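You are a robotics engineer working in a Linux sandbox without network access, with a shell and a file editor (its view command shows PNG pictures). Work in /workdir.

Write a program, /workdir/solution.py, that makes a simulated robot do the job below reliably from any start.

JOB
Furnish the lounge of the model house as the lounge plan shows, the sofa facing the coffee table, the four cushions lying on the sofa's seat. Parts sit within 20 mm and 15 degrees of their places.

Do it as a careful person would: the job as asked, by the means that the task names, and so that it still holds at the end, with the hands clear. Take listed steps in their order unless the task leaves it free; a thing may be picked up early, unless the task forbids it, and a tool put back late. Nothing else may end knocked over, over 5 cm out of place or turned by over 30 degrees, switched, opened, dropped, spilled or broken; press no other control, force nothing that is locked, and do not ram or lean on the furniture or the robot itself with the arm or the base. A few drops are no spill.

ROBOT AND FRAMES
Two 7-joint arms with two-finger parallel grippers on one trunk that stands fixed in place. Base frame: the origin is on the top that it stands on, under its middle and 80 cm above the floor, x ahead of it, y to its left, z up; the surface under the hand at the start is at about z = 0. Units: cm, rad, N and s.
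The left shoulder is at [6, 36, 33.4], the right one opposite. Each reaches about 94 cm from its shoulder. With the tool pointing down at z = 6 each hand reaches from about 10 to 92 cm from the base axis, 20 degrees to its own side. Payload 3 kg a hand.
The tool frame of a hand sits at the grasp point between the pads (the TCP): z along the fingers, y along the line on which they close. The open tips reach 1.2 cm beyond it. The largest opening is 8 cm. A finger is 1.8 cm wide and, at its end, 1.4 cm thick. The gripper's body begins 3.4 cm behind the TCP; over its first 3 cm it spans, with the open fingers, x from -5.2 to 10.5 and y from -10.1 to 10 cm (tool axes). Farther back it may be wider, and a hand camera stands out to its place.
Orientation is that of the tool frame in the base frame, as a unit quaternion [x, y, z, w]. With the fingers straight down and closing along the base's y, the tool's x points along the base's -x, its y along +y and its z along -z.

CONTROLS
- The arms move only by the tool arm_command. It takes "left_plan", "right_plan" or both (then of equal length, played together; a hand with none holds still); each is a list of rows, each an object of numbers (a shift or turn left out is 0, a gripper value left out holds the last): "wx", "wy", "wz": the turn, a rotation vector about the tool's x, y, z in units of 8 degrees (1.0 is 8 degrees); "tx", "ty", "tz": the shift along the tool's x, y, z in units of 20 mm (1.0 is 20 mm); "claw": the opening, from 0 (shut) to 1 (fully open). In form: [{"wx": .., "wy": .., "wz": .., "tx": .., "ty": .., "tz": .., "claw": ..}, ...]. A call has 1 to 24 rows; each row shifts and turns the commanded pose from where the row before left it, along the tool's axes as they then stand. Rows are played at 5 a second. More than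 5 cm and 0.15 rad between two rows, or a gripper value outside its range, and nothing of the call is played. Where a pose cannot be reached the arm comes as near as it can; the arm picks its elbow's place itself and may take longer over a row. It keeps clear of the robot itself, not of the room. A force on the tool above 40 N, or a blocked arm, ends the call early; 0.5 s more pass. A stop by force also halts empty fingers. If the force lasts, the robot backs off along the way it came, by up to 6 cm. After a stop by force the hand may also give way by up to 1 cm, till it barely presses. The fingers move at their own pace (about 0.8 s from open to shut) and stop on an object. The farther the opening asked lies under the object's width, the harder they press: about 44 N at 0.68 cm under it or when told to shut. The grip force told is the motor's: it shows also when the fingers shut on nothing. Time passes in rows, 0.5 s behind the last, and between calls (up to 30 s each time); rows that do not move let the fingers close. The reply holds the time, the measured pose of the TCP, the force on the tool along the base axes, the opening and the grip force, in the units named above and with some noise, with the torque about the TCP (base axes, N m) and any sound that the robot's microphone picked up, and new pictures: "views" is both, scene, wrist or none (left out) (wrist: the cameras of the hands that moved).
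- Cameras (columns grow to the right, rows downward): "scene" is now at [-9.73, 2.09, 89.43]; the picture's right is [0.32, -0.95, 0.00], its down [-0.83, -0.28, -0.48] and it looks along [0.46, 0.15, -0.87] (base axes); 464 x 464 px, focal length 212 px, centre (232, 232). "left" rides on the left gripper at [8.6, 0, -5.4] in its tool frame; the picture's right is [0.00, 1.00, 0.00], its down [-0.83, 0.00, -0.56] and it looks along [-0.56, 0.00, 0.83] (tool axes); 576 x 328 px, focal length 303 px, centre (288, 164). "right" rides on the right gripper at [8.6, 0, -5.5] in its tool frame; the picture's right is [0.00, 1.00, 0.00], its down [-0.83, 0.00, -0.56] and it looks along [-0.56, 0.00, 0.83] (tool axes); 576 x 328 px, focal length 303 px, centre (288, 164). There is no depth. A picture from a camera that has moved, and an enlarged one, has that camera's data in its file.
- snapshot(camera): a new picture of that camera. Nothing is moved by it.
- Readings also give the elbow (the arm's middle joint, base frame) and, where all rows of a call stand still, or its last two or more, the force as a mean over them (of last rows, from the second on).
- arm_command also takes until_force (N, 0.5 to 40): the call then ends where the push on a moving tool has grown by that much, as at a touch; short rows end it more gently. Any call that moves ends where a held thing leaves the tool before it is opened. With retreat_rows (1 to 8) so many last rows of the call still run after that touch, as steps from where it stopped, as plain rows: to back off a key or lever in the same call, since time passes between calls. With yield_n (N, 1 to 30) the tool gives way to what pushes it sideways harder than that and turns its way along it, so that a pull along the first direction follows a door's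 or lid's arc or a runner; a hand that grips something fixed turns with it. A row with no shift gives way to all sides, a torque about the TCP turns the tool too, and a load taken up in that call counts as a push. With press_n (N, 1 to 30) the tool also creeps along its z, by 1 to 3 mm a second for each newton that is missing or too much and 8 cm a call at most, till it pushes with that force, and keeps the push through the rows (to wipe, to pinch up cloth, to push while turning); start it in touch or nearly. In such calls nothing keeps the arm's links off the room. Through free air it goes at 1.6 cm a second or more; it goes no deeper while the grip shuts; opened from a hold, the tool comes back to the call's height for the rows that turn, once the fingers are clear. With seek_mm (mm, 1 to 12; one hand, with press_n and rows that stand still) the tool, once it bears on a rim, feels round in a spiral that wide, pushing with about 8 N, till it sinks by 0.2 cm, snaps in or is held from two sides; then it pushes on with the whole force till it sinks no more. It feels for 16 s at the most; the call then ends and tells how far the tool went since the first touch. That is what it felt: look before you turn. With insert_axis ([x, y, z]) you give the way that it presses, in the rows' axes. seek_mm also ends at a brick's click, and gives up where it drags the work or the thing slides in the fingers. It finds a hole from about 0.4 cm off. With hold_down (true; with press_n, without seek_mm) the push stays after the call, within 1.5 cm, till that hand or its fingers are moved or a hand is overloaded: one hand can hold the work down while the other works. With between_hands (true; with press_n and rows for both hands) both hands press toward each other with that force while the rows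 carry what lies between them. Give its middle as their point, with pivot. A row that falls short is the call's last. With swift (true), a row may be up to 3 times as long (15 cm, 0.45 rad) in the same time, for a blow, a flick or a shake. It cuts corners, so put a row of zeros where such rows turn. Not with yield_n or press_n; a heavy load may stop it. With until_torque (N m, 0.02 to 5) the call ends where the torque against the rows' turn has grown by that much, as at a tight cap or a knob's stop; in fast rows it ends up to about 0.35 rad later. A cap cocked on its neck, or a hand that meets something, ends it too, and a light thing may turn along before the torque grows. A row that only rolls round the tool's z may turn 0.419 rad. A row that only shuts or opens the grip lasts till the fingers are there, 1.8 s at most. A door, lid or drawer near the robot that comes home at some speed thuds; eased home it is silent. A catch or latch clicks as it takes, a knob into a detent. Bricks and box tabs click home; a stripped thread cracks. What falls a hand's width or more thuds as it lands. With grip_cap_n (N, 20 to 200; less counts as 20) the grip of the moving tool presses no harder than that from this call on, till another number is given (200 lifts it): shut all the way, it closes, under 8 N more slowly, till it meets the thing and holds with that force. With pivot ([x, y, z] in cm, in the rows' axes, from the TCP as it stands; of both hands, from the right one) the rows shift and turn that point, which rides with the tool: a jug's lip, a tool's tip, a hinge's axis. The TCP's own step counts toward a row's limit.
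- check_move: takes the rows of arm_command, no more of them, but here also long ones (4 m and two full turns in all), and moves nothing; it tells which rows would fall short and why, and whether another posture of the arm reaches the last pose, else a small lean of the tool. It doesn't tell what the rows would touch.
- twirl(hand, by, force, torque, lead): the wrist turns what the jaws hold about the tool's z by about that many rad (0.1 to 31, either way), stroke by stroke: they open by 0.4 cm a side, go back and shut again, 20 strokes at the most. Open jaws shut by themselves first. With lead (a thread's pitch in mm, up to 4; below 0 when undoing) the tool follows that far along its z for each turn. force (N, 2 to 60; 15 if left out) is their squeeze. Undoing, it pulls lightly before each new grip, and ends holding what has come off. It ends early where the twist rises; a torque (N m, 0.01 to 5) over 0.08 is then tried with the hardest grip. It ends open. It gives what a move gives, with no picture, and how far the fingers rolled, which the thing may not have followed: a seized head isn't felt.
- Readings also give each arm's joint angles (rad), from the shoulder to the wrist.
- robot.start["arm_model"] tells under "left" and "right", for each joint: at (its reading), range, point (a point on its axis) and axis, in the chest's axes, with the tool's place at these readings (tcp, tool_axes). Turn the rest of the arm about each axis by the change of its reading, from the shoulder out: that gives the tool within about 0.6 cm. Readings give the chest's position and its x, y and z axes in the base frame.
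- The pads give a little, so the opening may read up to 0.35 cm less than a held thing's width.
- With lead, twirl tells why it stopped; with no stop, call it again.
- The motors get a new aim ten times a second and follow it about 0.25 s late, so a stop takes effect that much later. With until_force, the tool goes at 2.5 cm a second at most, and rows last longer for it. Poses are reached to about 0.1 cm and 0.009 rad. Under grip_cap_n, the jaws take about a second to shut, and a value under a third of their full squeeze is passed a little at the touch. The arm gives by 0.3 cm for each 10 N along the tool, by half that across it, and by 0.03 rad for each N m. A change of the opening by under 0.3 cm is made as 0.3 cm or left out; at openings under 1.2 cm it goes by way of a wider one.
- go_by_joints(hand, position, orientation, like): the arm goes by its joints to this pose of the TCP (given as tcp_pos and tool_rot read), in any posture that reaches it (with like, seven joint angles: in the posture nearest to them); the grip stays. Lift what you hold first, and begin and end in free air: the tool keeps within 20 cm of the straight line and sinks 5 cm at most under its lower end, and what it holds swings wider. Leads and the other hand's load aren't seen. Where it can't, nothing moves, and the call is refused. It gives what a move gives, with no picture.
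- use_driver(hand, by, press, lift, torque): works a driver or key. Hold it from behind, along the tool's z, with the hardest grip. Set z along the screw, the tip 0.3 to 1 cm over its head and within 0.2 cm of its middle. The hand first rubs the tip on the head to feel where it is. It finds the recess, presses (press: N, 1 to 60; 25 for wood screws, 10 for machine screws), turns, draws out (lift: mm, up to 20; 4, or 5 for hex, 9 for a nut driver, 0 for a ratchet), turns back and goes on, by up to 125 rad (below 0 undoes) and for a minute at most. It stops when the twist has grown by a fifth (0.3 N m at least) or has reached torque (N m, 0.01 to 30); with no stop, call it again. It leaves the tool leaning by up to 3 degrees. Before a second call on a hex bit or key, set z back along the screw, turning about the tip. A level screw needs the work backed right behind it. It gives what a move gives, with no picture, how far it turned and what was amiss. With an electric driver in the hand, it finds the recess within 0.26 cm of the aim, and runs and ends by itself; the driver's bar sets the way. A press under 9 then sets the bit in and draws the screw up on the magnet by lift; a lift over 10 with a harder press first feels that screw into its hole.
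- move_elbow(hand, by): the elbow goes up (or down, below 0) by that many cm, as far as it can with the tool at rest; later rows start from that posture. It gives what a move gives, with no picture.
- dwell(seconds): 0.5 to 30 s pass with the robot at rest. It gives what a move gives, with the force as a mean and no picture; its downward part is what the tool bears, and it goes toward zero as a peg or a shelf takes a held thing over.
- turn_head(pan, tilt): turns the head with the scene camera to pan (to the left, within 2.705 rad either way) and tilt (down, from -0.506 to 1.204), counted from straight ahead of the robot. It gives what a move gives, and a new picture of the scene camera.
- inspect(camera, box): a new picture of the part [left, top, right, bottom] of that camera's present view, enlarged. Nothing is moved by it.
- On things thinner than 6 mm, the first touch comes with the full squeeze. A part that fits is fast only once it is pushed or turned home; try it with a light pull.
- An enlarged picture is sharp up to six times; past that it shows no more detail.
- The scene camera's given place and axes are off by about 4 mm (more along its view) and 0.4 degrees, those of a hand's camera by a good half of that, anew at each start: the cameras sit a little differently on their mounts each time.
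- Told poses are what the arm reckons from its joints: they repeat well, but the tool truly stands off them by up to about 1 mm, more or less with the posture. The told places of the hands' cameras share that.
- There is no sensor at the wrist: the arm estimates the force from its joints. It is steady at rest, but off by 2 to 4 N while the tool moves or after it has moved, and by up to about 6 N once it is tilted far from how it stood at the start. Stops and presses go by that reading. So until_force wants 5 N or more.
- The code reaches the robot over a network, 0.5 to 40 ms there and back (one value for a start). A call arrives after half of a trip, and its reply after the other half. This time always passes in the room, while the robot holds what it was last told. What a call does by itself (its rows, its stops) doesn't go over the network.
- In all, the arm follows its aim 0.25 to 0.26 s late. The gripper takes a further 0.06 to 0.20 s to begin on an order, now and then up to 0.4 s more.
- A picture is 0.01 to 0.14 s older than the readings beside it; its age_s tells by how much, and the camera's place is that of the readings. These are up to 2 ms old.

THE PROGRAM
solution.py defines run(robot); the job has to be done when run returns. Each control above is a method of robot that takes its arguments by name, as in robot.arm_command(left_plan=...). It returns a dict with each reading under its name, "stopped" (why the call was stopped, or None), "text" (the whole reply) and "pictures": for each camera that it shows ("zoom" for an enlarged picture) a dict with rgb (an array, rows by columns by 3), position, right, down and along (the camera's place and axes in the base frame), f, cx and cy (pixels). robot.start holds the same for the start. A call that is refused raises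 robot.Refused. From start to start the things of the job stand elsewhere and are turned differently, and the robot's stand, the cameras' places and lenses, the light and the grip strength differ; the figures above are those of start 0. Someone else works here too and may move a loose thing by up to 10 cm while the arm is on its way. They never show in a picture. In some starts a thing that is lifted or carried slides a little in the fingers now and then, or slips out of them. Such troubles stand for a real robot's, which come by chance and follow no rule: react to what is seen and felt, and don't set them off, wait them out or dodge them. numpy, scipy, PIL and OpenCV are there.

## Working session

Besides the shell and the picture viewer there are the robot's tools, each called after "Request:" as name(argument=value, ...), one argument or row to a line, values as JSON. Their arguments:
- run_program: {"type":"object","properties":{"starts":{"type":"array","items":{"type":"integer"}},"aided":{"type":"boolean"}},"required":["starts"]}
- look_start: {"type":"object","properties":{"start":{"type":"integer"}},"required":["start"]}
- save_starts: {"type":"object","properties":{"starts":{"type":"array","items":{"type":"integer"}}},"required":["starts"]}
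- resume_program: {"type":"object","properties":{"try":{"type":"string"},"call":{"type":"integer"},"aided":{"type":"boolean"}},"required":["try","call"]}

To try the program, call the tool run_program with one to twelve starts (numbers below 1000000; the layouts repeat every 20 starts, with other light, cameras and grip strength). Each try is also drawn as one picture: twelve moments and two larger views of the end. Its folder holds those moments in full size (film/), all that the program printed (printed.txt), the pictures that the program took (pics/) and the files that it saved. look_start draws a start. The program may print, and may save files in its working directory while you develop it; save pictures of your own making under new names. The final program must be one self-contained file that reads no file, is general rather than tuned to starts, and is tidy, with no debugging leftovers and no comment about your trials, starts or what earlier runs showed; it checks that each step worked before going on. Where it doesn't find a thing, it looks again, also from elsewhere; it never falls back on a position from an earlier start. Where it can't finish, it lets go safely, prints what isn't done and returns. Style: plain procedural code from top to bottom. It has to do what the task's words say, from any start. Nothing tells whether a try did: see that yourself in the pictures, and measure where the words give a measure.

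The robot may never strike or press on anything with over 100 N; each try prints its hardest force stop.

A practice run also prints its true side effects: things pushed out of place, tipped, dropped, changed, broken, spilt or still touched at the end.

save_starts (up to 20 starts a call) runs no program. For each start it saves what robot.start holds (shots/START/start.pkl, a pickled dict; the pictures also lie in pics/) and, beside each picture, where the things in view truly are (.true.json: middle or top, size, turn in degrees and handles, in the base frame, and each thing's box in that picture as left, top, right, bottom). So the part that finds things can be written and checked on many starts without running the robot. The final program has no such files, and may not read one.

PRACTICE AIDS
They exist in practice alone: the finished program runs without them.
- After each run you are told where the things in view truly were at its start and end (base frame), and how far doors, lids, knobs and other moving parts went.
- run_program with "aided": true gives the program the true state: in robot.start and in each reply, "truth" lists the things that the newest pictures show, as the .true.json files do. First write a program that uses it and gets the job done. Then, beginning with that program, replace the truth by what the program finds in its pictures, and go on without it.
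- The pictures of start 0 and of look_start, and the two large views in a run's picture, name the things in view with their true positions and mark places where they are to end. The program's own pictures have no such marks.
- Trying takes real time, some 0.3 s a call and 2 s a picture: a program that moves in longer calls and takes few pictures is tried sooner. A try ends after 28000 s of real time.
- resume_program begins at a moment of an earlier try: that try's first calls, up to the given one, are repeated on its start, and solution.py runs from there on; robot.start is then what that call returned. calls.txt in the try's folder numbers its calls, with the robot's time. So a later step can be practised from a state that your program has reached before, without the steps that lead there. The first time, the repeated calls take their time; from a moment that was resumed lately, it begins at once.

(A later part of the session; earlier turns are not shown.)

View /workdir/v/a.png

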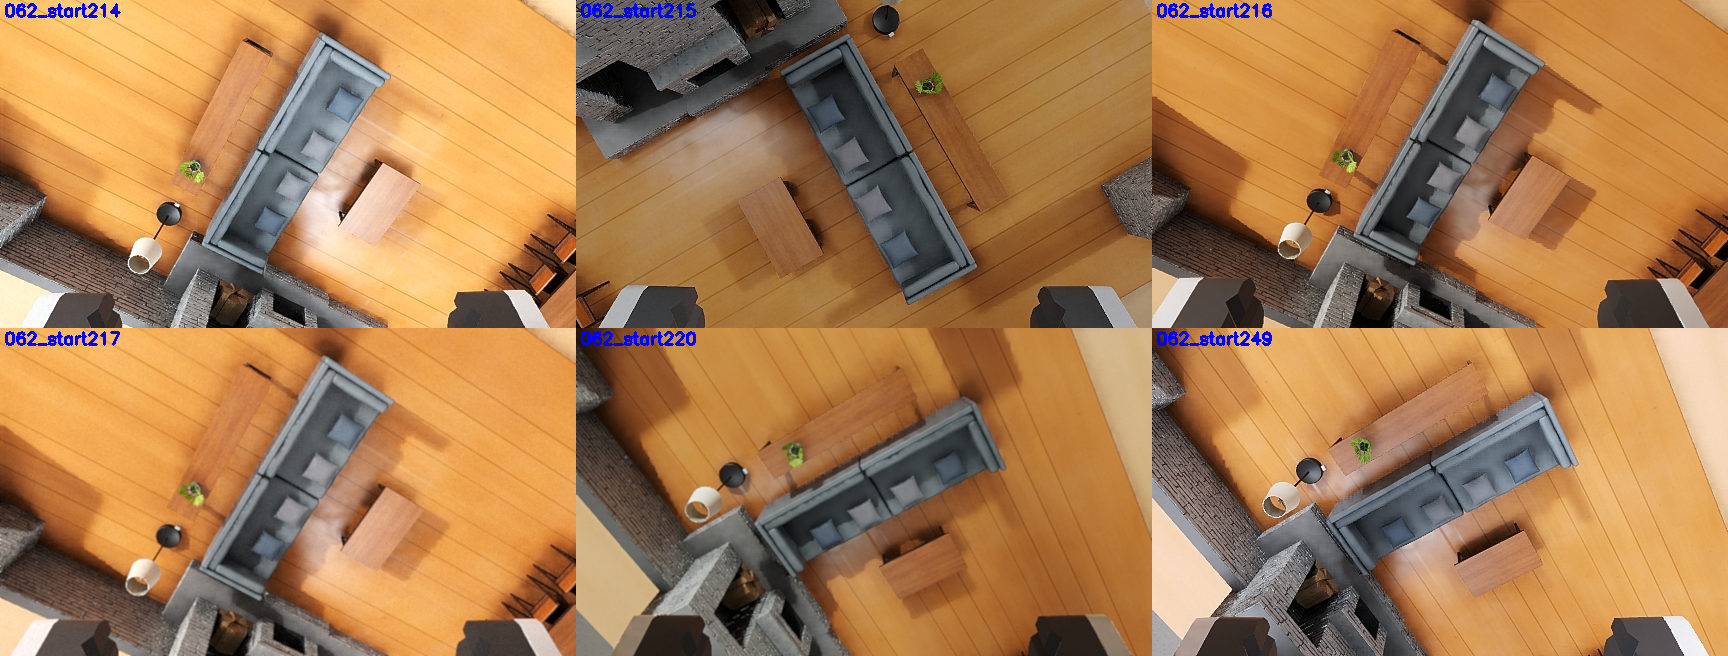

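View /workdir/runs/062_start214/film.png

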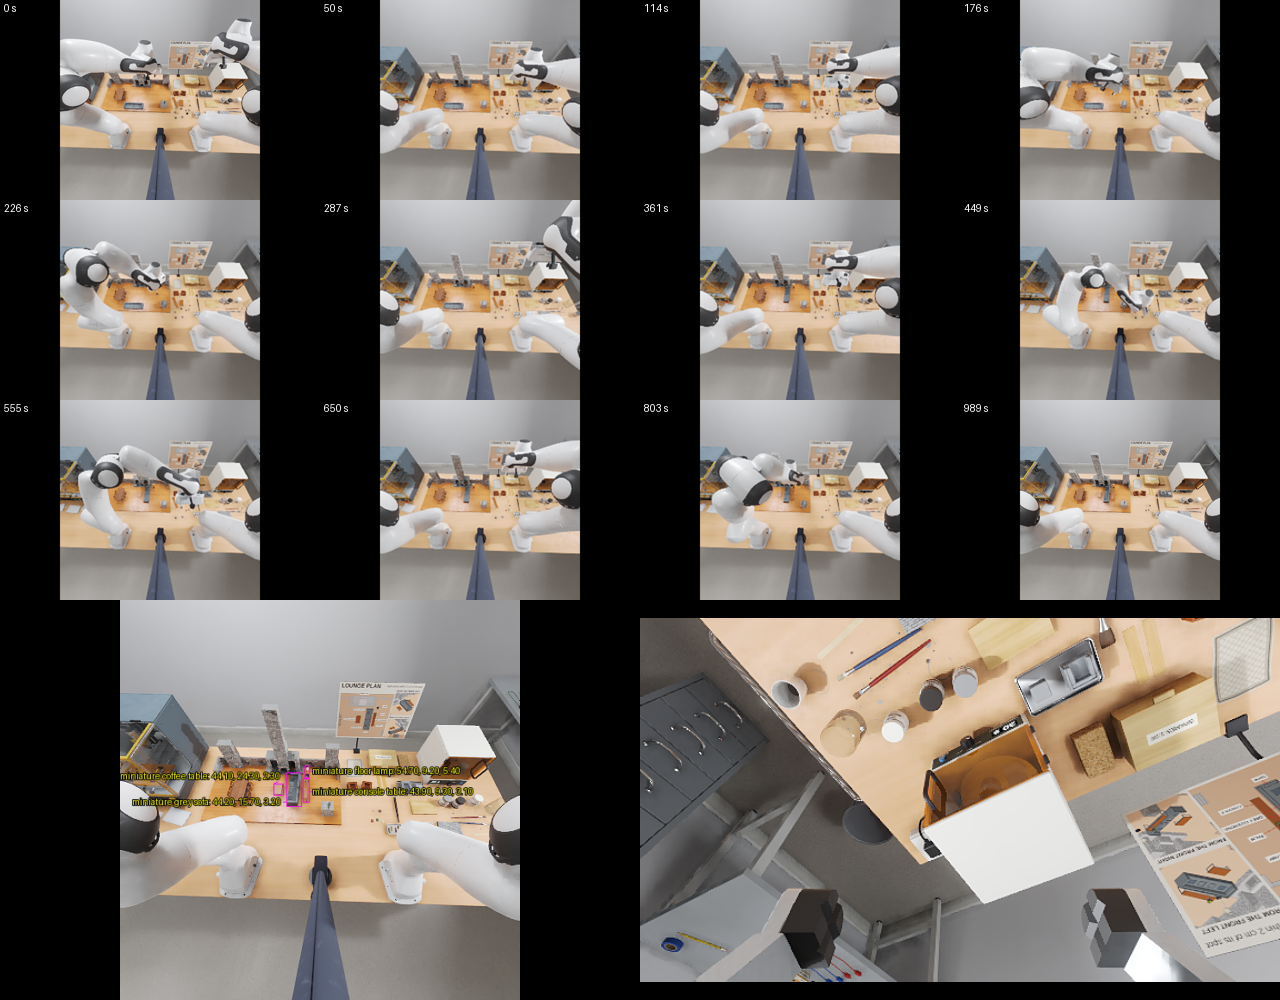

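```bash
cd /workdir && ls && wc solution.py && md5sum solution.py && cat dev/build.sh && ls runs | tail -12 && diff -r src dev/src_v21 && echo same
```

```text
__pycache__
dev
pics
runs
shots
show_true.py
solution.py
src
start0
v
 1303  8674 66647 solution.py
14dd0ebb3c695b6c6fd9fc59603b6611  solution.py
#!/bin/bash
cd /workdir; cat src/*.py > solution.py
[ -n "$1" ] && cat dev/debug.py >> solution.py
python3 -m py_compile solution.py && wc -l solution.py
059_start212
059_start213
059_start229
059_start231
060_start229
061_start229
062_start214
062_start215
062_start216
062_start217
062_start220
062_start249
same
```

```bash
cd /workdir && cat src/a_base.py src/b_models.py src/e_move.py
```

```text
"""Furnishes the lounge of the model house as the lounge plan shows.

Lengths are in cm and angles in degrees. A pose is a 4 x 4 matrix in the robot's base frame.
"""
from types import SimpleNamespace

import cv2
import numpy as np
from scipy.ndimage import maximum_filter1d
from scipy.spatial import cKDTree
from scipy.spatial.transform import Rotation


# ---------------------------------------------------------------- geometry

def pose(position=(0, 0, 0), yaw=0.0, pitch=0.0, roll=0.0):
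    """Poses from positions and angles; all arguments broadcast."""
    position = np.asarray(position, float)
    yaw, pitch, roll, _ = np.broadcast_arrays(yaw, pitch, roll, position[..., 0])
    angles = np.radians(np.stack([yaw, pitch, roll], -1).reshape(-1, 3))
    result = np.tile(np.eye(4), yaw.shape + (1, 1))
    result[..., :3, :3] = Rotation.from_euler("ZYX", angles).as_matrix().reshape(yaw.shape + (3, 3))
    result[..., :3, 3] = position
    return result


def place(poses, points):
    """The points of a body at each of its poses."""
    return np.asarray(points, float) @ np.swapaxes(poses[..., :3, :3], -1, -2) + poses[..., None, :3, 3]


def raised(poses, height):
    return pose(np.multiply.outer(height, (0, 0, 1))) @ poses


def wrap(angle, period=360):
    return (angle + period / 2) % period - period / 2


def yaw_of(poses):
    return np.degrees(np.arctan2(-poses[..., 0, 1], poses[..., 1, 1]))


def lean_of(poses):
    """The angle between a pose's z axis and straight up."""
    return np.degrees(np.arccos(np.clip(poses[..., 2, 2], -1, 1)))


def fallen(poses):
    return lean_of(poses) > 25


def distance(a, b):
    return np.linalg.norm(a[..., :3, 3] - b[..., :3, 3], axis=-1)


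def angle_between(a, b):
    return np.degrees(np.arccos(np.clip(((a[..., :3, :3] * b[..., :3, :3]).sum((-1, -2)) - 1) / 2, -1, 1)))


def ramp(value, low, high):
    """0 at low, 1 at high, straight between."""
    return np.clip((value - low) / (high - low), 0, 1)


def grid(*axes):
    return np.stack(np.meshgrid(*axes, indexing="ij"), -1).reshape(-1, len(axes)).astype(float)


def corners(box):
    """Boxes are given as (x0, x1, y0, y1, z0, z1)."""
    return grid(*np.reshape(box, (3, 2)))


def fill(boxes, spacing):
    return np.vstack([grid(*[np.linspace(low, high, int(np.ceil((high - low) / spacing)) + 1)
                             for low, high in np.reshape(box, (3, 2))]) for box in boxes])


def edges(chain, count):
    """Samples (point, direction) along a chain of straight edges, count to each."""
    chain, share = np.array(chain, float), (np.arange(count)[:, None] + 0.5) / count
    return np.vstack([np.hstack([a + share * (b - a), np.tile((b - a) / np.linalg.norm(b - a), (count, 1))])
                      for a, b in zip(chain, chain[1:])])


def rectangle(x0, x1, y0, y1, z, count):
    return edges([(x0, y0, z), (x1, y0, z), (x1, y1, z), (x0, y1, z), (x0, y0, z)], count)


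def circle(radius, z, count):
    angle = np.linspace(0, 2 * np.pi, count, endpoint=False)
    cos, sin = np.cos(angle), np.sin(angle)
    return np.stack([radius * cos, radius * sin, np.full(count, z), -sin, cos, np.zeros(count)], 1)


# ---------------------------------------------------------------- the shapes of the hand, the house and the parts
# A model is what a camera sees of a thing: a list of features (colour class or None for edges, weight, samples).
# Solids are the boxes that it fills. A thing's frame lies under its middle, with x along a part's length.

def finger_model():
    lines = np.vstack([edges([(0.9, 4.05, 0.93), (0.9, 4.85, 0.93)], 8),
                       edges([(0.9, 4.95, 0.8), (0.9, 4.95, -0.5)], 8),
                       edges([(0.9, 4.8, -0.62), (0.9, 4.3, -1.14)], 4),
                       edges([(0.9, 5.45, 0.8), (0.9, 5.45, -0.5)], 4)])
    pad = fill([(0.9, 0.9, 3.9, 4.7, -0.5, 0.7)], 0.4)
    return [("dark", 0.3, np.vstack([pad, pad * [1, -1, 1]])),
            (None, 0.7, np.vstack([lines, lines * [1, -1, 1, 1, -1, 1]]))]


def finger_solids(opening):
    return [(-half, half, *sorted((side * opening / 2, side * (opening / 2 + thick))), back, front)
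            for side in (1, -1)
            for half, thick, back, front in ((0.9, 1.4, -0.7, 1.2), (1.1, 2.0, -1.7, -0.7), (1.3, 2.7, -3.4, -1.7))]


def house_model():
    return [("wood", 0.3, fill([(-19.3, -19.3, -35, 10, 1.2, 1.2), (-19, 4, -35.3, -35.3, 1.2, 1.2)], 2)),
            ("not wood", 0.15, fill([(-22.5, -22.5, -35, 10, 0, 0)], 2)),
            ("grey", 0.15, fill([(-15.2, -11.7, -30.8, -25.9, 9.1, 9.1)], 1.2)),
            (None, 0.4, edges([(-20, 10, 1.2), (-20, -36, 1.2), (10, -36, 1.2)], 24)),
            (None, 0.15, rectangle(-15.74, -11.15, -31.3, -25.4, 9.1, 6))]


def sofa_model():
    arms = [np.vstack([edges([(x, 2.6, 3.7), (x, -2.2, 3.7)], 5) for x in (9.65 * side, 9.25 * side)])
            for side in (1, -1)]
    seams = np.vstack([edges([(0, 2.6, 2.1), (0, -1.2, 2.1)], 8), edges([(0, -1.7, 3.75), (0, -2.8, 3.75)], 3)])
    back = np.vstack([edges([(-8, y, 3.7), (8, y, 3.7)], 8) for y in (-1.6, -2.3, -2.85)])
    return [("grey", 0.3, fill([(-9, 9, -2.3, 2.3, 3, 3)], 2.3)), (None, 0.15, arms[0]), (None, 0.15, arms[1]),
            (None, 0.12, seams), (None, 0.2, back), (None, 0.08, edges([(-8, 2.8, 2), (8, 2.8, 2)], 8))]


def top_model(colour, weight, x, y, z):
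    """A level rectangle of one colour, reaching x and y to either side."""
    return [(colour, weight, grid(np.linspace(0.3 - x, x - 0.3, 5), np.linspace(0.3 - y, y - 0.3, 3), [z]))] + [
        (None, 0.2, side) for side in np.split(rectangle(-x, x, -y, y, z, 9), 4)]


def fallen_table_model(x, y, z, *underside):
    """A table with a frame of legs at each end, reaching x and y to either side and z up to its top."""
    rim = edges([(-x, y, z), (x, y, z)], 16)
    return [*(underside or [("dark", 0.08, rim), (None, 0.3, rim)])] + [
        (None, 0.3, edges([(end, y, z - 0.15), (end, y, 0.1), (end, -y, 0.1), (end, -y, 0.6 * z)], 6))
        for end in (-x, x)]


def edgewise_cushion_model():
    lens = [(0, -1, 0.4), (0, -0.6, 0.68), (0, 0, 0.79), (0, 0.6, 0.68), (0, 1, 0.4)]
    return [("grey", 0.3, fill([(0, 0, -0.6, 0.6, 0.3, 0.5)], 0.3)), (None, 0.2, edges(lens, 3)),
            (None, 0.2, edges(np.multiply(lens, (1, 1, -1)) + (0, 0, 0.8), 3)),
            ("not grey", 0.15, grid([0], (-0.8, 0, 0.8), (-0.4, 1.2))),
            ("not grey", 0.15, grid([0], (-1.4, 1.4), (0.3, 0.5)))]


def lamp_model():
    return [("dark", 0.2, np.vstack([circle(0.75, 0.5, 10), circle(0.35, 0.5, 5)])),
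            ("not dark", 0.1, circle(1.8, 0, 12)),
            ("white", 0.04, fill([(-1.33, -1.17, 0.17, 0.33, 0.45, 0.45)], 0.2)),
            (None, 0.03, rectangle(-1.42, -1.05, 0.06, 0.44, 0.5, 2)),
            (None, 0.25, circle(1.05, 0.42, 20)), (None, 0.25, circle(0.77, 8.33, 16)),
            (None, 0.13, circle(1.1, 6.4, 16))]


def fallen_lamp_model():
    return [("dark", 0.15, grid([-0.3], np.linspace(-0.8, 0.8, 5), [0.25])),
            ("not dark", 0.15, grid([0], (-0.6, 0.6), np.linspace(1.5, 5.5, 5))),
            ("not dark", 0.08, grid([0], (-1.6, 1.6), [0.25])),
            ("pale", 0.15, grid([-0.6], (-0.5, 0, 0.5), (6.8, 7.4, 8))),
            (None, 0.2, edges([(0, 0, 1), (0, 0, 6)], 15)),
            (None, 0.12, np.vstack([circle(1.05, z, 16)[5:12] for z in (0, 0.48)])),
            (None, 0.1, np.vstack([edges([(0, 1.1 * side, 6.4), (0, 0.77 * side, 8.33)], 6) for side in (1, -1)])),
            (None, 0.1, np.vstack([circle(1.1, 6.4, 16)[5:12], circle(0.77, 8.33, 16)[5:12]]))]


def palm_leaves():
    blade = np.vstack([circle(0.3, 0, 8), circle(0.12, 0, 3)])[:, [2, 0, 1]]
    stems = ((-3, 0.3, 1.62, 10), (69, 0.7, 1.37, 45), (143, 0.5, 1.52, 30), (217, 0.62, 1.6, 40),
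             (283, 0.66, 1.53, 43))
    return np.vstack([place(pose(yaw=turn) @ pose((out, 0, z), pitch=lean), blade) for turn, out, z, lean in stems])


def palm_model():
    return [("leaf", 0.55, palm_leaves()), ("not leaf", 0.3, circle(1.6, 1.5, 12)),
            ("dark", 0.07, circle(0.2, 0.55, 6)), (None, 0.08, circle(0.4, 0.6, 12))]


def upturned_palm_model():
    leaves = palm_leaves()
    return [("leaf", 0.4, leaves[np.hypot(*leaves.T[:2]) > 0.55]), ("not leaf", 0.2, circle(1.6, 1.5, 12)),
            ("grey", 0.2, circle(0.22, 0, 6)), ("not dark", 0.05, circle(0.15, 0, 6)),
            (None, 0.15, circle(0.36, 0, 12))]


def fallen_palm_model():
    sides = np.vstack([edges([(0, 0.33 * side, 0), (0, 0.42 * side, 0.6)], 4) for side in (1, -1)])
    return [("leaf", 0.4, grid([0], (-0.55, 0, 0.55), (1.25, 1.5, 1.75))),
            ("not leaf", 0.2, circle(1.5, 0, 12)[:, [2, 0, 1]] + (0, 0, 1.4)),
            ("grey", 0.25, grid([-0.25], (-0.18, 0, 0.18), (0.15, 0.4))),
            (None, 0.15, np.vstack([sides, circle(0.33, 0, 12)[4:9]]))]


def rest(model, height=0.0, pitch=0, roll=0, doubt=(0, 0, 0), then=pose()):
    """A way for a part to stand or lie, and by how much its height, pitch and roll may differ from that.

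    Then is how it is set down next: upright or nearly so, or on its side if one turn of the hand can't stand it up."""
    return SimpleNamespace(model=model, pose=pose((0, 0, height), 0, pitch, roll), doubt=doubt, then=then)


DOWN = pose(pitch=180)
HAND = [(-2.3, 2.3, -10.3, 10.3, -11, -3.4), (-5.4, -2, -2, 2, -9, -4.3), (2, 11, -2.3, 2.3, -11, -4.8),
        (-5.5, 5.5, -5.5, 5.5, -26, -11)]
HAND_POINTS = np.vstack([fill(HAND[:3], 5)] + [circle(5.5, z, 8)[:, :3] for z in (-12, -20, -28)])
HAND_UNDERSIDE = fill([face for x0, x1, y0, y1, z0, z1 in HAND
                       for face in ((x0, x1, y0, y1, z1, z1), (x0, x0, y0, y1, z0, z1), (x1, x1, y0, y1, z0, z1))], 1.2)
PICK_GAP, RELEASE_GAP, LEG_SPAN = 0.9, 0.55, 0.6
BLUE_TINT = 0.085
SIDE = {"left": 1, "right": -1}
SHOULDER, UPPER_ARM, FOREARM = np.array([6, 36, 33.4]), 32.7, 39.3
PARKED_JOINTS = [-0.35, -0.54, -0.28, 1.87, -0.15, 1.78, -0.09]

FLOOR = 1.2
HOUSE_SOLIDS = [(-20, 20, -36, 36, 0, FLOOR),
                (9.95, 17, -6.7, 0.1, 0, 2.9), (10.33, 17, -14.1, 7.35, 0, 2.9),  # hearth
                (11.2, 17, -6.5, -0.2, 0, 7), (12.5, 18.5, -12.2, 5.5, 0, 13.5),  # mantle, fireplace
                (12.5, 18.3, -6.4, -0.26, 0, 41.2),  # chimney
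                (16.1, 17.1, -34, 34, 0, 7), (6, 17, -34.5, -33, 0, 7), (6, 17, 33, 34.5, 0, 7),  # walls
                (13.4, 18.5, -33.5, -26.9, 0, 19.5), (13.4, 18.5, 24, 33.5, 0, 19.5),  # back pillars
                (-15.74, -11.15, -31.3, -25.4, 0, 9.1),  # front pillar
                (-10, 5.6, 13, 24, 0, 5.7),  # dining set
                (-15, 60, -150, -80, 0, 30), (-25, 60, 50, 150, 0, 42), (27, 60, -80, 50, 0, 42)]  # the workshop

# The kinds of part.
#   rests: the ways it stands or lies, upright first           least: the score that a close look must reach
#   key: the point that the camera aims at                     symmetry: how many turns about z look alike
#   grip: the height of the grasp point                        spare: how much higher it may be if a finger touches
#   turns, offsets, pitch: the grasps allowed                  force: the limit of the grip in N
#   width: across the grasp                                    span: its width when taken askew, if it can be
# The palm is taken across its narrow side, where its leaves don't tip it.
ROUND = range(0, 360, 15)
SOFA = SimpleNamespace(
    rests=[rest(sofa_model())], least=0.68, key=(0, 0, 3), symmetry=1, radius=10.1,
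    solids=[(-9.7, 9.7, -2.9, 2.9, 0, 2.1), (-9.7, 9.7, -2.9, -1.6, 0, 3.9),
            (-9.7, -8.3, -2.9, 2.9, 0, 3.9), (8.3, 9.7, -2.9, 2.9, 0, 3.9)],
    grip=1.9, spare=0.8, turns=(0, 180), offsets=(0, -2, 2, -4, 4), pitch=24,
    force=40, width=5.8, span=None)
COFFEE_TABLE = SimpleNamespace(
    rests=[rest(top_model("wood", 0.1, 3.4, 1.9, 2.1)),
           rest(top_model("wood", 0.03, 3.4, 1.9, 2.1), 0.7, roll=20, doubt=(0.3, 5, 5)),
           rest(top_model("wood", 0.03, 3.4, 1.9, 2.1), 1.7, pitch=33, doubt=(0.2, 4, 2)),
           rest(fallen_table_model(2.95, 1.85, 1.75), 1.9, roll=90, doubt=(0.1, 1, 5),
                then=pose((0, 0, 0.6), roll=18)),
           rest(top_model("brown", 0.3, 3.4, 1.9, 1.85), 2.1, roll=180, doubt=(0.1, 1, 3),
                then=pose((0, 0, 2.1), roll=96))],
    least=0.6, key=(0, 0, 2.1), symmetry=2, radius=3.9,
    solids=[(-3.4, 3.4, -1.9, 1.9, 0, 2.1)],
    grip=2.0, spare=0.8, turns=(0, 180), offsets=(0, -1, 1, -2, 2), pitch=84,
    force=30, width=3.8, span=6.8)
CONSOLE = SimpleNamespace(
    rests=[rest(top_model("wood", 0.1, 6.2, 1.2, 3.7)),
           rest(fallen_table_model(6.1, 1.1, 3.35), 1.2, roll=90, doubt=(0.1, 1, 7),
                then=pose((0, 0, 0.2), roll=10)),
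           rest(fallen_table_model(6.1, 1.1, 3.35), 0.9, roll=50, doubt=(0.1, 1, 7)),
           rest(fallen_table_model(6.1, 1.1, 3.35, *top_model("brown", 0.2, 6.2, 1.2, 3.45)), 3.7, roll=180,
                doubt=(0.1, 1, 5), then=pose((0, 0, 1.2), roll=90))],
    least=0.58, key=(0, 0, 3.7), symmetry=2, radius=6.3,
    solids=[(-6.2, 6.2, -1.2, 1.2, 0, 3.7)],
    grip=3.6, spare=0.8, turns=(0, 180), offsets=(0, -1, 1, -2, 2, -3.5, 3.5, -4.8, 4.8), pitch=36,
    force=30, width=2.4, span=None)
CUSHION = SimpleNamespace(
    rests=[rest(top_model("grey", 0.3, 1, 1, 0.42)), rest(edgewise_cushion_model(), 1.05, pitch=90)],
    least=0.58, key=(0, 0, 0.6), symmetry=4, radius=1.4,
    solids=[(-1.05, 1.05, -1.05, 1.05, 0, 0.8)],
    grip=1.23, spare=0.3, turns=(0, 90, 180, 270), offsets=(0, -0.5, 0.5), pitch=48,
    force=20, width=2.0, span=2.6)
LAMP = SimpleNamespace(
    rests=[rest(lamp_model(), doubt=(0, 1.5, 1.5)), rest(fallen_lamp_model(), 1.1, pitch=90, doubt=(0, 1.5, 0))],
    least=0.55, key=(0, 0, 3.5), symmetry=1, radius=1.1,
    solids=[(-1.45, 1.05, -1.05, 1.05, 0, 0.5), (-0.2, 0.2, -0.2, 0.2, 0, 7), (-1.1, 1.1, -1.1, 1.1, 6.3, 8.35)],
    grip=7.2, spare=1.2, turns=ROUND, offsets=(0,), pitch=84,
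    force=20, width=2.15, span=2.15)
PALM = SimpleNamespace(
    rests=[rest(palm_model()), rest(fallen_palm_model(), 0.36, pitch=75),
           rest(upturned_palm_model(), 2.05, pitch=186, then=pose((0, 0, 1.65), pitch=115) @ pose(yaw=120))],
    least=0.58, key=(0, 0, 1.5), symmetry=1, radius=1.0,
    solids=[(-0.45, 0.45, -0.45, 0.45, 0, 1), (-0.9, 0.6, -1.05, 1.05, 1, 2.1)],
    grip=1.35, spare=0.8, turns=(38, 50, 62, 74, 218, 230, 242, 254), offsets=(0,), pitch=84,
    force=20, width=2.0, span=2.0)

# The lounge plan in the house's frame, in the order of work: name, kind, spot, the part that it stands on or against,
# and how far toward the coffee table it is shifted, counted from that part, to leave room for a finger.
PLAN = [("lamp", LAMP, (9.25, -16.8, FLOOR), None, 0),
        ("sofa", SOFA, (-1.0, -10.5, FLOOR), None, 0.3),
        ("coffee table", COFFEE_TABLE, (-1.0, -1.8, FLOOR), None, 0),
        ("back blue cushion", CUSHION, (4.8, -9.78, FLOOR + 2.1), "sofa", 0.7),
        ("back grey cushion", CUSHION, (1.0, -9.78, FLOOR + 2.1), "sofa", 0.7),
        ("front grey cushion", CUSHION, (-3.0, -9.78, FLOOR + 2.1), "sofa", 0.7),
        ("front blue cushion", CUSHION, (-6.8, -9.78, FLOOR + 2.1), "sofa", 0.7),
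        ("console", CONSOLE, (-1.0, -15.55, FLOOR), "sofa", -1.2),
        ("palm", PALM, (2.5, -15.6, FLOOR + 3.7), "console", 0.05)]

state = SimpleNamespace()


# ---------------------------------------------------------------- moving the arms

def tool(hand):
    result = pose(state.readings[hand + "_tcp_pos"])
    result[:3, :3] = Rotation.from_quat(state.readings[hand + "_tool_rot"]).as_matrix()
    return result


def opening(hand):
    return state.readings[hand + "_gripper_width"]


def twist(hand, poses):
    """The tool's yaw counted from the middle of the last joint's range, and the yaw at that middle."""
    offset = poses[..., :3, 3] - SHOULDER * (1, SIDE[hand], 1)
    middle = np.degrees(np.arctan2(offset[..., 1], offset[..., 0])) - 45 * SIDE[hand]
    return wrap(yaw_of(poses) - middle), middle


def room_to_robot(poses):
    """How far a hand stays from the head's mast, the arms' feet and the shoulder of a parked arm."""
    x, y, z = np.moveaxis(place(poses, HAND_POINTS), -1, 0)
    foot = np.hypot(x - 6.5, abs(y) - 35.4) - np.interp(z, (12, 18), (9.6, 6.2))
    shoulder = np.sqrt((x - 9) ** 2 + (abs(y) - 28) ** 2 + (z - SHOULDER[2]) ** 2) - 5.9
    return np.minimum(np.minimum(foot, shoulder), x).min(-1)


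def strain(hand, poses):
    """A cost that grows toward the limits of an arm's reach and room, and is 100 or more beyond them.

    The wrist's casing stands out on the arm's inner side, and comes forward as the arm swings its elbow in.
    A wrist with no bend left in it may spin round into its stops."""
    axis, shoulder = poses[..., :3, 2], SHOULDER * (1, SIDE[hand], 1)
    flange = poses[..., :3, 3] - 20.7 * axis
    back = shoulder - flange - ((shoulder - flange) * axis).sum(-1, keepdims=True) * axis
    back /= np.linalg.norm(back, axis=-1, keepdims=True)
    inner = SIDE[hand] * np.cross(back, axis)
    wrist = np.array([flange + along * back + across * inner for along, across in ((8.8, 0), (8.8, 10), (-3.2, 12.9))])
    cramped = sum(weight * (limit[cells(wrist)] > wrist[..., 2]).any(0)
                  for weight, limit in zip((100, 4, 2, 1), state.wrist_limits))
    reach = np.linalg.norm(wrist[0] - shoulder, axis=-1)
    forearm = np.arccos(np.clip((reach ** 2 + FOREARM ** 2 - UPPER_ARM ** 2) / (2 * reach * FOREARM), -1, 1))
    bend = np.degrees(np.arccos(((wrist[0] - shoulder) * axis).sum(-1) / reach) - forearm) - 12
    turned, room = abs(twist(hand, poses)[0]), room_to_robot(poses)
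    beyond = (reach < 24) | (reach > 69.5) | (turned > 148) | (lean_of(poses) < 125) | (room < -1)
    return (2 * ramp(reach, 31, 24) + 2 * ramp(reach, 63, 69.5) + 3 * ramp(bend, 2, -10) + ramp(turned, 110, 148)
            + 4 * ramp(room, 2, -1) + cramped + 100 * beyond)


def rows_along(start, poses, step, turn):
    """The rows that lead through the poses, none longer than step or turn, each with the pose that it ends at."""
    rows = []
    for target in poses:
        count = int(np.ceil(max(distance(start, target) / step, angle_between(start, target) / turn, 1e-6)))
        spin = Rotation.from_matrix(start[:3, :3].T @ target[:3, :3]).as_rotvec() / count
        shift = start[:3, :3].T @ (target - start)[:3, 3] / count
        for index in range(count):
            values = [*Rotation.from_rotvec(-spin * index).apply(shift) / 2, *np.degrees(spin) / 8]
            end = pose(shift * (index + 1))
            end[:3, :3] = Rotation.from_rotvec(spin * (index + 1)).as_matrix()
            rows.append((dict(zip(("tx", "ty", "tz", "wx", "wy", "wz"), map(float, values))), start @ end))
        start = target
    return rows


def follow(hand, poses, step=4.0, **options):
    """Moves the tool through the poses; True if it arrived without a stop."""
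    rows = rows_along(tool(hand), poses, step, 1.9 * step + 0.4)
    for first in range(0, len(rows), 24):
        plan, ends = zip(*rows[first:first + 24])
        state.readings = state.robot.arm_command(**{hand + "_plan": list(plan)}, **options)
        if state.readings["stopped"] or distance(tool(hand), ends[-1]) > 1 or angle_between(tool(hand), ends[-1]) > 4:
            return False
    return True


def rise(hand, height, step=4.0):
    return follow(hand, [raised(tool(hand), height)], step)


def move_over(hand, target, step=4.0):
    """Takes the tool to straight above a pose, at the height that it has."""
    return follow(hand, [raised(target, tool(hand)[2, 3] - target[2, 3])], step)


def set_jaws(hand, width, force=20):
    if abs(width - opening(hand)) > 0.1:
        state.readings = state.robot.arm_command(**{hand + "_plan": [{"claw": min(1.0, width / 8)}]}, grip_cap_n=force)


def thinned(path, count):
    return list(path[np.linspace(0, len(path) - 1, min(count, len(path))).round().astype(int)])


def reachable(hand, poses):
    """Asks the robot whether the tool can go through the poses from where it is."""
    plan = [row for row, _ in rows_along(tool(hand), poses, 150, 120)]
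    return "short" not in state.robot.check_move(**{hand + "_plan": plan[:24]})["text"]


def route(hand, start, end, part=None, hold=None):
    """Poses from above start to above end that clear everything, round or over it, as low as may be."""
    body = fill(HAND + finger_solids(8 if part is None else part.kind.width), 2.6)
    if part is not None:
        body = np.vstack([body, place(np.linalg.inv(hold), fill(part.kind.solids, 2.0))])
    heights = widened(height_map(without=part), 1.8 if part is None else 1.2)
    yaws = [sum(twist(hand, each)) for each in (start, end)]
    first, last = [Rotation.from_matrix((pose(yaw=-yaw) @ each)[:3, :3]) for yaw, each in zip(yaws, (start, end))]
    count = int(np.clip(max(distance(start, end) / 1.6, abs(yaws[1] - yaws[0]) / 5), 4, 60))
    share = np.linspace(0, 1, count)[:, None]
    bends = grid(*[np.array([0, -0.35, 0.35, -0.8, 0.8]) * max(distance(start, end), 15)] * 2, [0])
    best_cost, best = np.inf, None
    for turned in (share, np.clip(1.6 * share, 0, 1), np.clip(1.6 * share - 0.6, 0, 1)):
        path = pose(yaw=yaws[0] + turned[:, 0] * (yaws[1] - yaws[0]))
        path[:, :3, :3] @= (first * Rotation.from_rotvec(turned * (first.inv() * last).as_rotvec())).as_matrix()
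        for bend in bends:
            path[:, :3, 3] = (1 - share) * start[:3, 3] + share * end[:3, 3] + 2 * share * (1 - share) * bend
            cost = 0.1 * distance(path[1:], path[:-1]).sum()
            if cost < best_cost:
                z = maximum_filter1d(path[:, 2, 3] + np.maximum(shortfall(heights, path, body) + 1.5, 0), 3)
                lift = np.minimum(np.maximum.accumulate(z), np.maximum.accumulate(z[::-1])[::-1]) - path[:, 2, 3]
                strains = strain(hand, raised(path, lift))
                cost += lift.mean() + 0.3 * lift.max() + strains.max() + 2 * strains.mean()
                if cost < best_cost:
                    best_cost, best = cost, raised(path, lift)
    return np.array([*best[:-1:2], best[-1], raised(end, max(0, shortfall(heights, end, body) + 1.5))])


def glide(hand, target):
    """Takes an empty hand to a pose, or to the free air above it, if the robot says that it can."""
    path = route(hand, tool(hand), target)
    return reachable(hand, thinned(path, 16)) and follow(hand, path)


def make_way(hand):
    """Parks the other hand, and this one too if its elbow has swung far to one side."""
    for each in SIDE:
        shoulder = SHOULDER * (1, SIDE[each], 1)
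        sideways = np.cross((0, 0, 1), tool(each)[:3, 3] - shoulder)
        swung = abs((state.readings[each + "_elbow"] - shoulder) @ sideways) > 12 * np.linalg.norm(sideways)
        if swung or (each != hand and distance(tool(each), parking(each)) > 3):
            park(each)


def parking(hand, height=60):
    """A pose out of the way, by default so high that the wrist can swing round without meeting the chimney."""
    return pose((32, 62 * SIDE[hand], height), 30 * SIDE[hand]) @ DOWN


def park(hand):
    """Takes a hand out of the way and, once it is high above everything, sets its elbow upright.

    An arm that is folded up against the robot first steps aside to where it has more room, or goes up in the middle."""
    target, steps = parking(hand), pose(circle(8, 0, 12)[:, :3]) @ tool(hand)
    costs = strain(hand, steps) + np.maximum(shortfall(widened(state.fixed, 3), steps, HAND_POINTS), 0)
    for detour in (*steps[np.argsort(costs)[:4]], pose((38, 0, 50), yaw_of(tool(hand))) @ DOWN):
        if glide(hand, target):
            break
        glide(hand, detour)
    if tool(hand)[2, 3] > 48:
        try:
            state.readings = state.robot.go_by_joints(
                hand=hand, position=target[:3, 3].tolist(), like=PARKED_JOINTS,
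                orientation=Rotation.from_matrix(target[:3, :3]).as_quat().tolist())
        except state.robot.Refused:
            print(f"The {hand} arm can't be set upright from here, and stays as it is.")


def lower(hand, target):
    """Feels down to a pose, slowly at the last; returns how far above it the tool stopped."""
    if tool(hand)[2, 3] < target[2, 3] + 1.3 or follow(hand, [raised(target, 1.0)], 0.24, until_force=7):
        follow(hand, [target], 0.09, until_force=6)
    return tool(hand)[2, 3] - target[2, 3]
```

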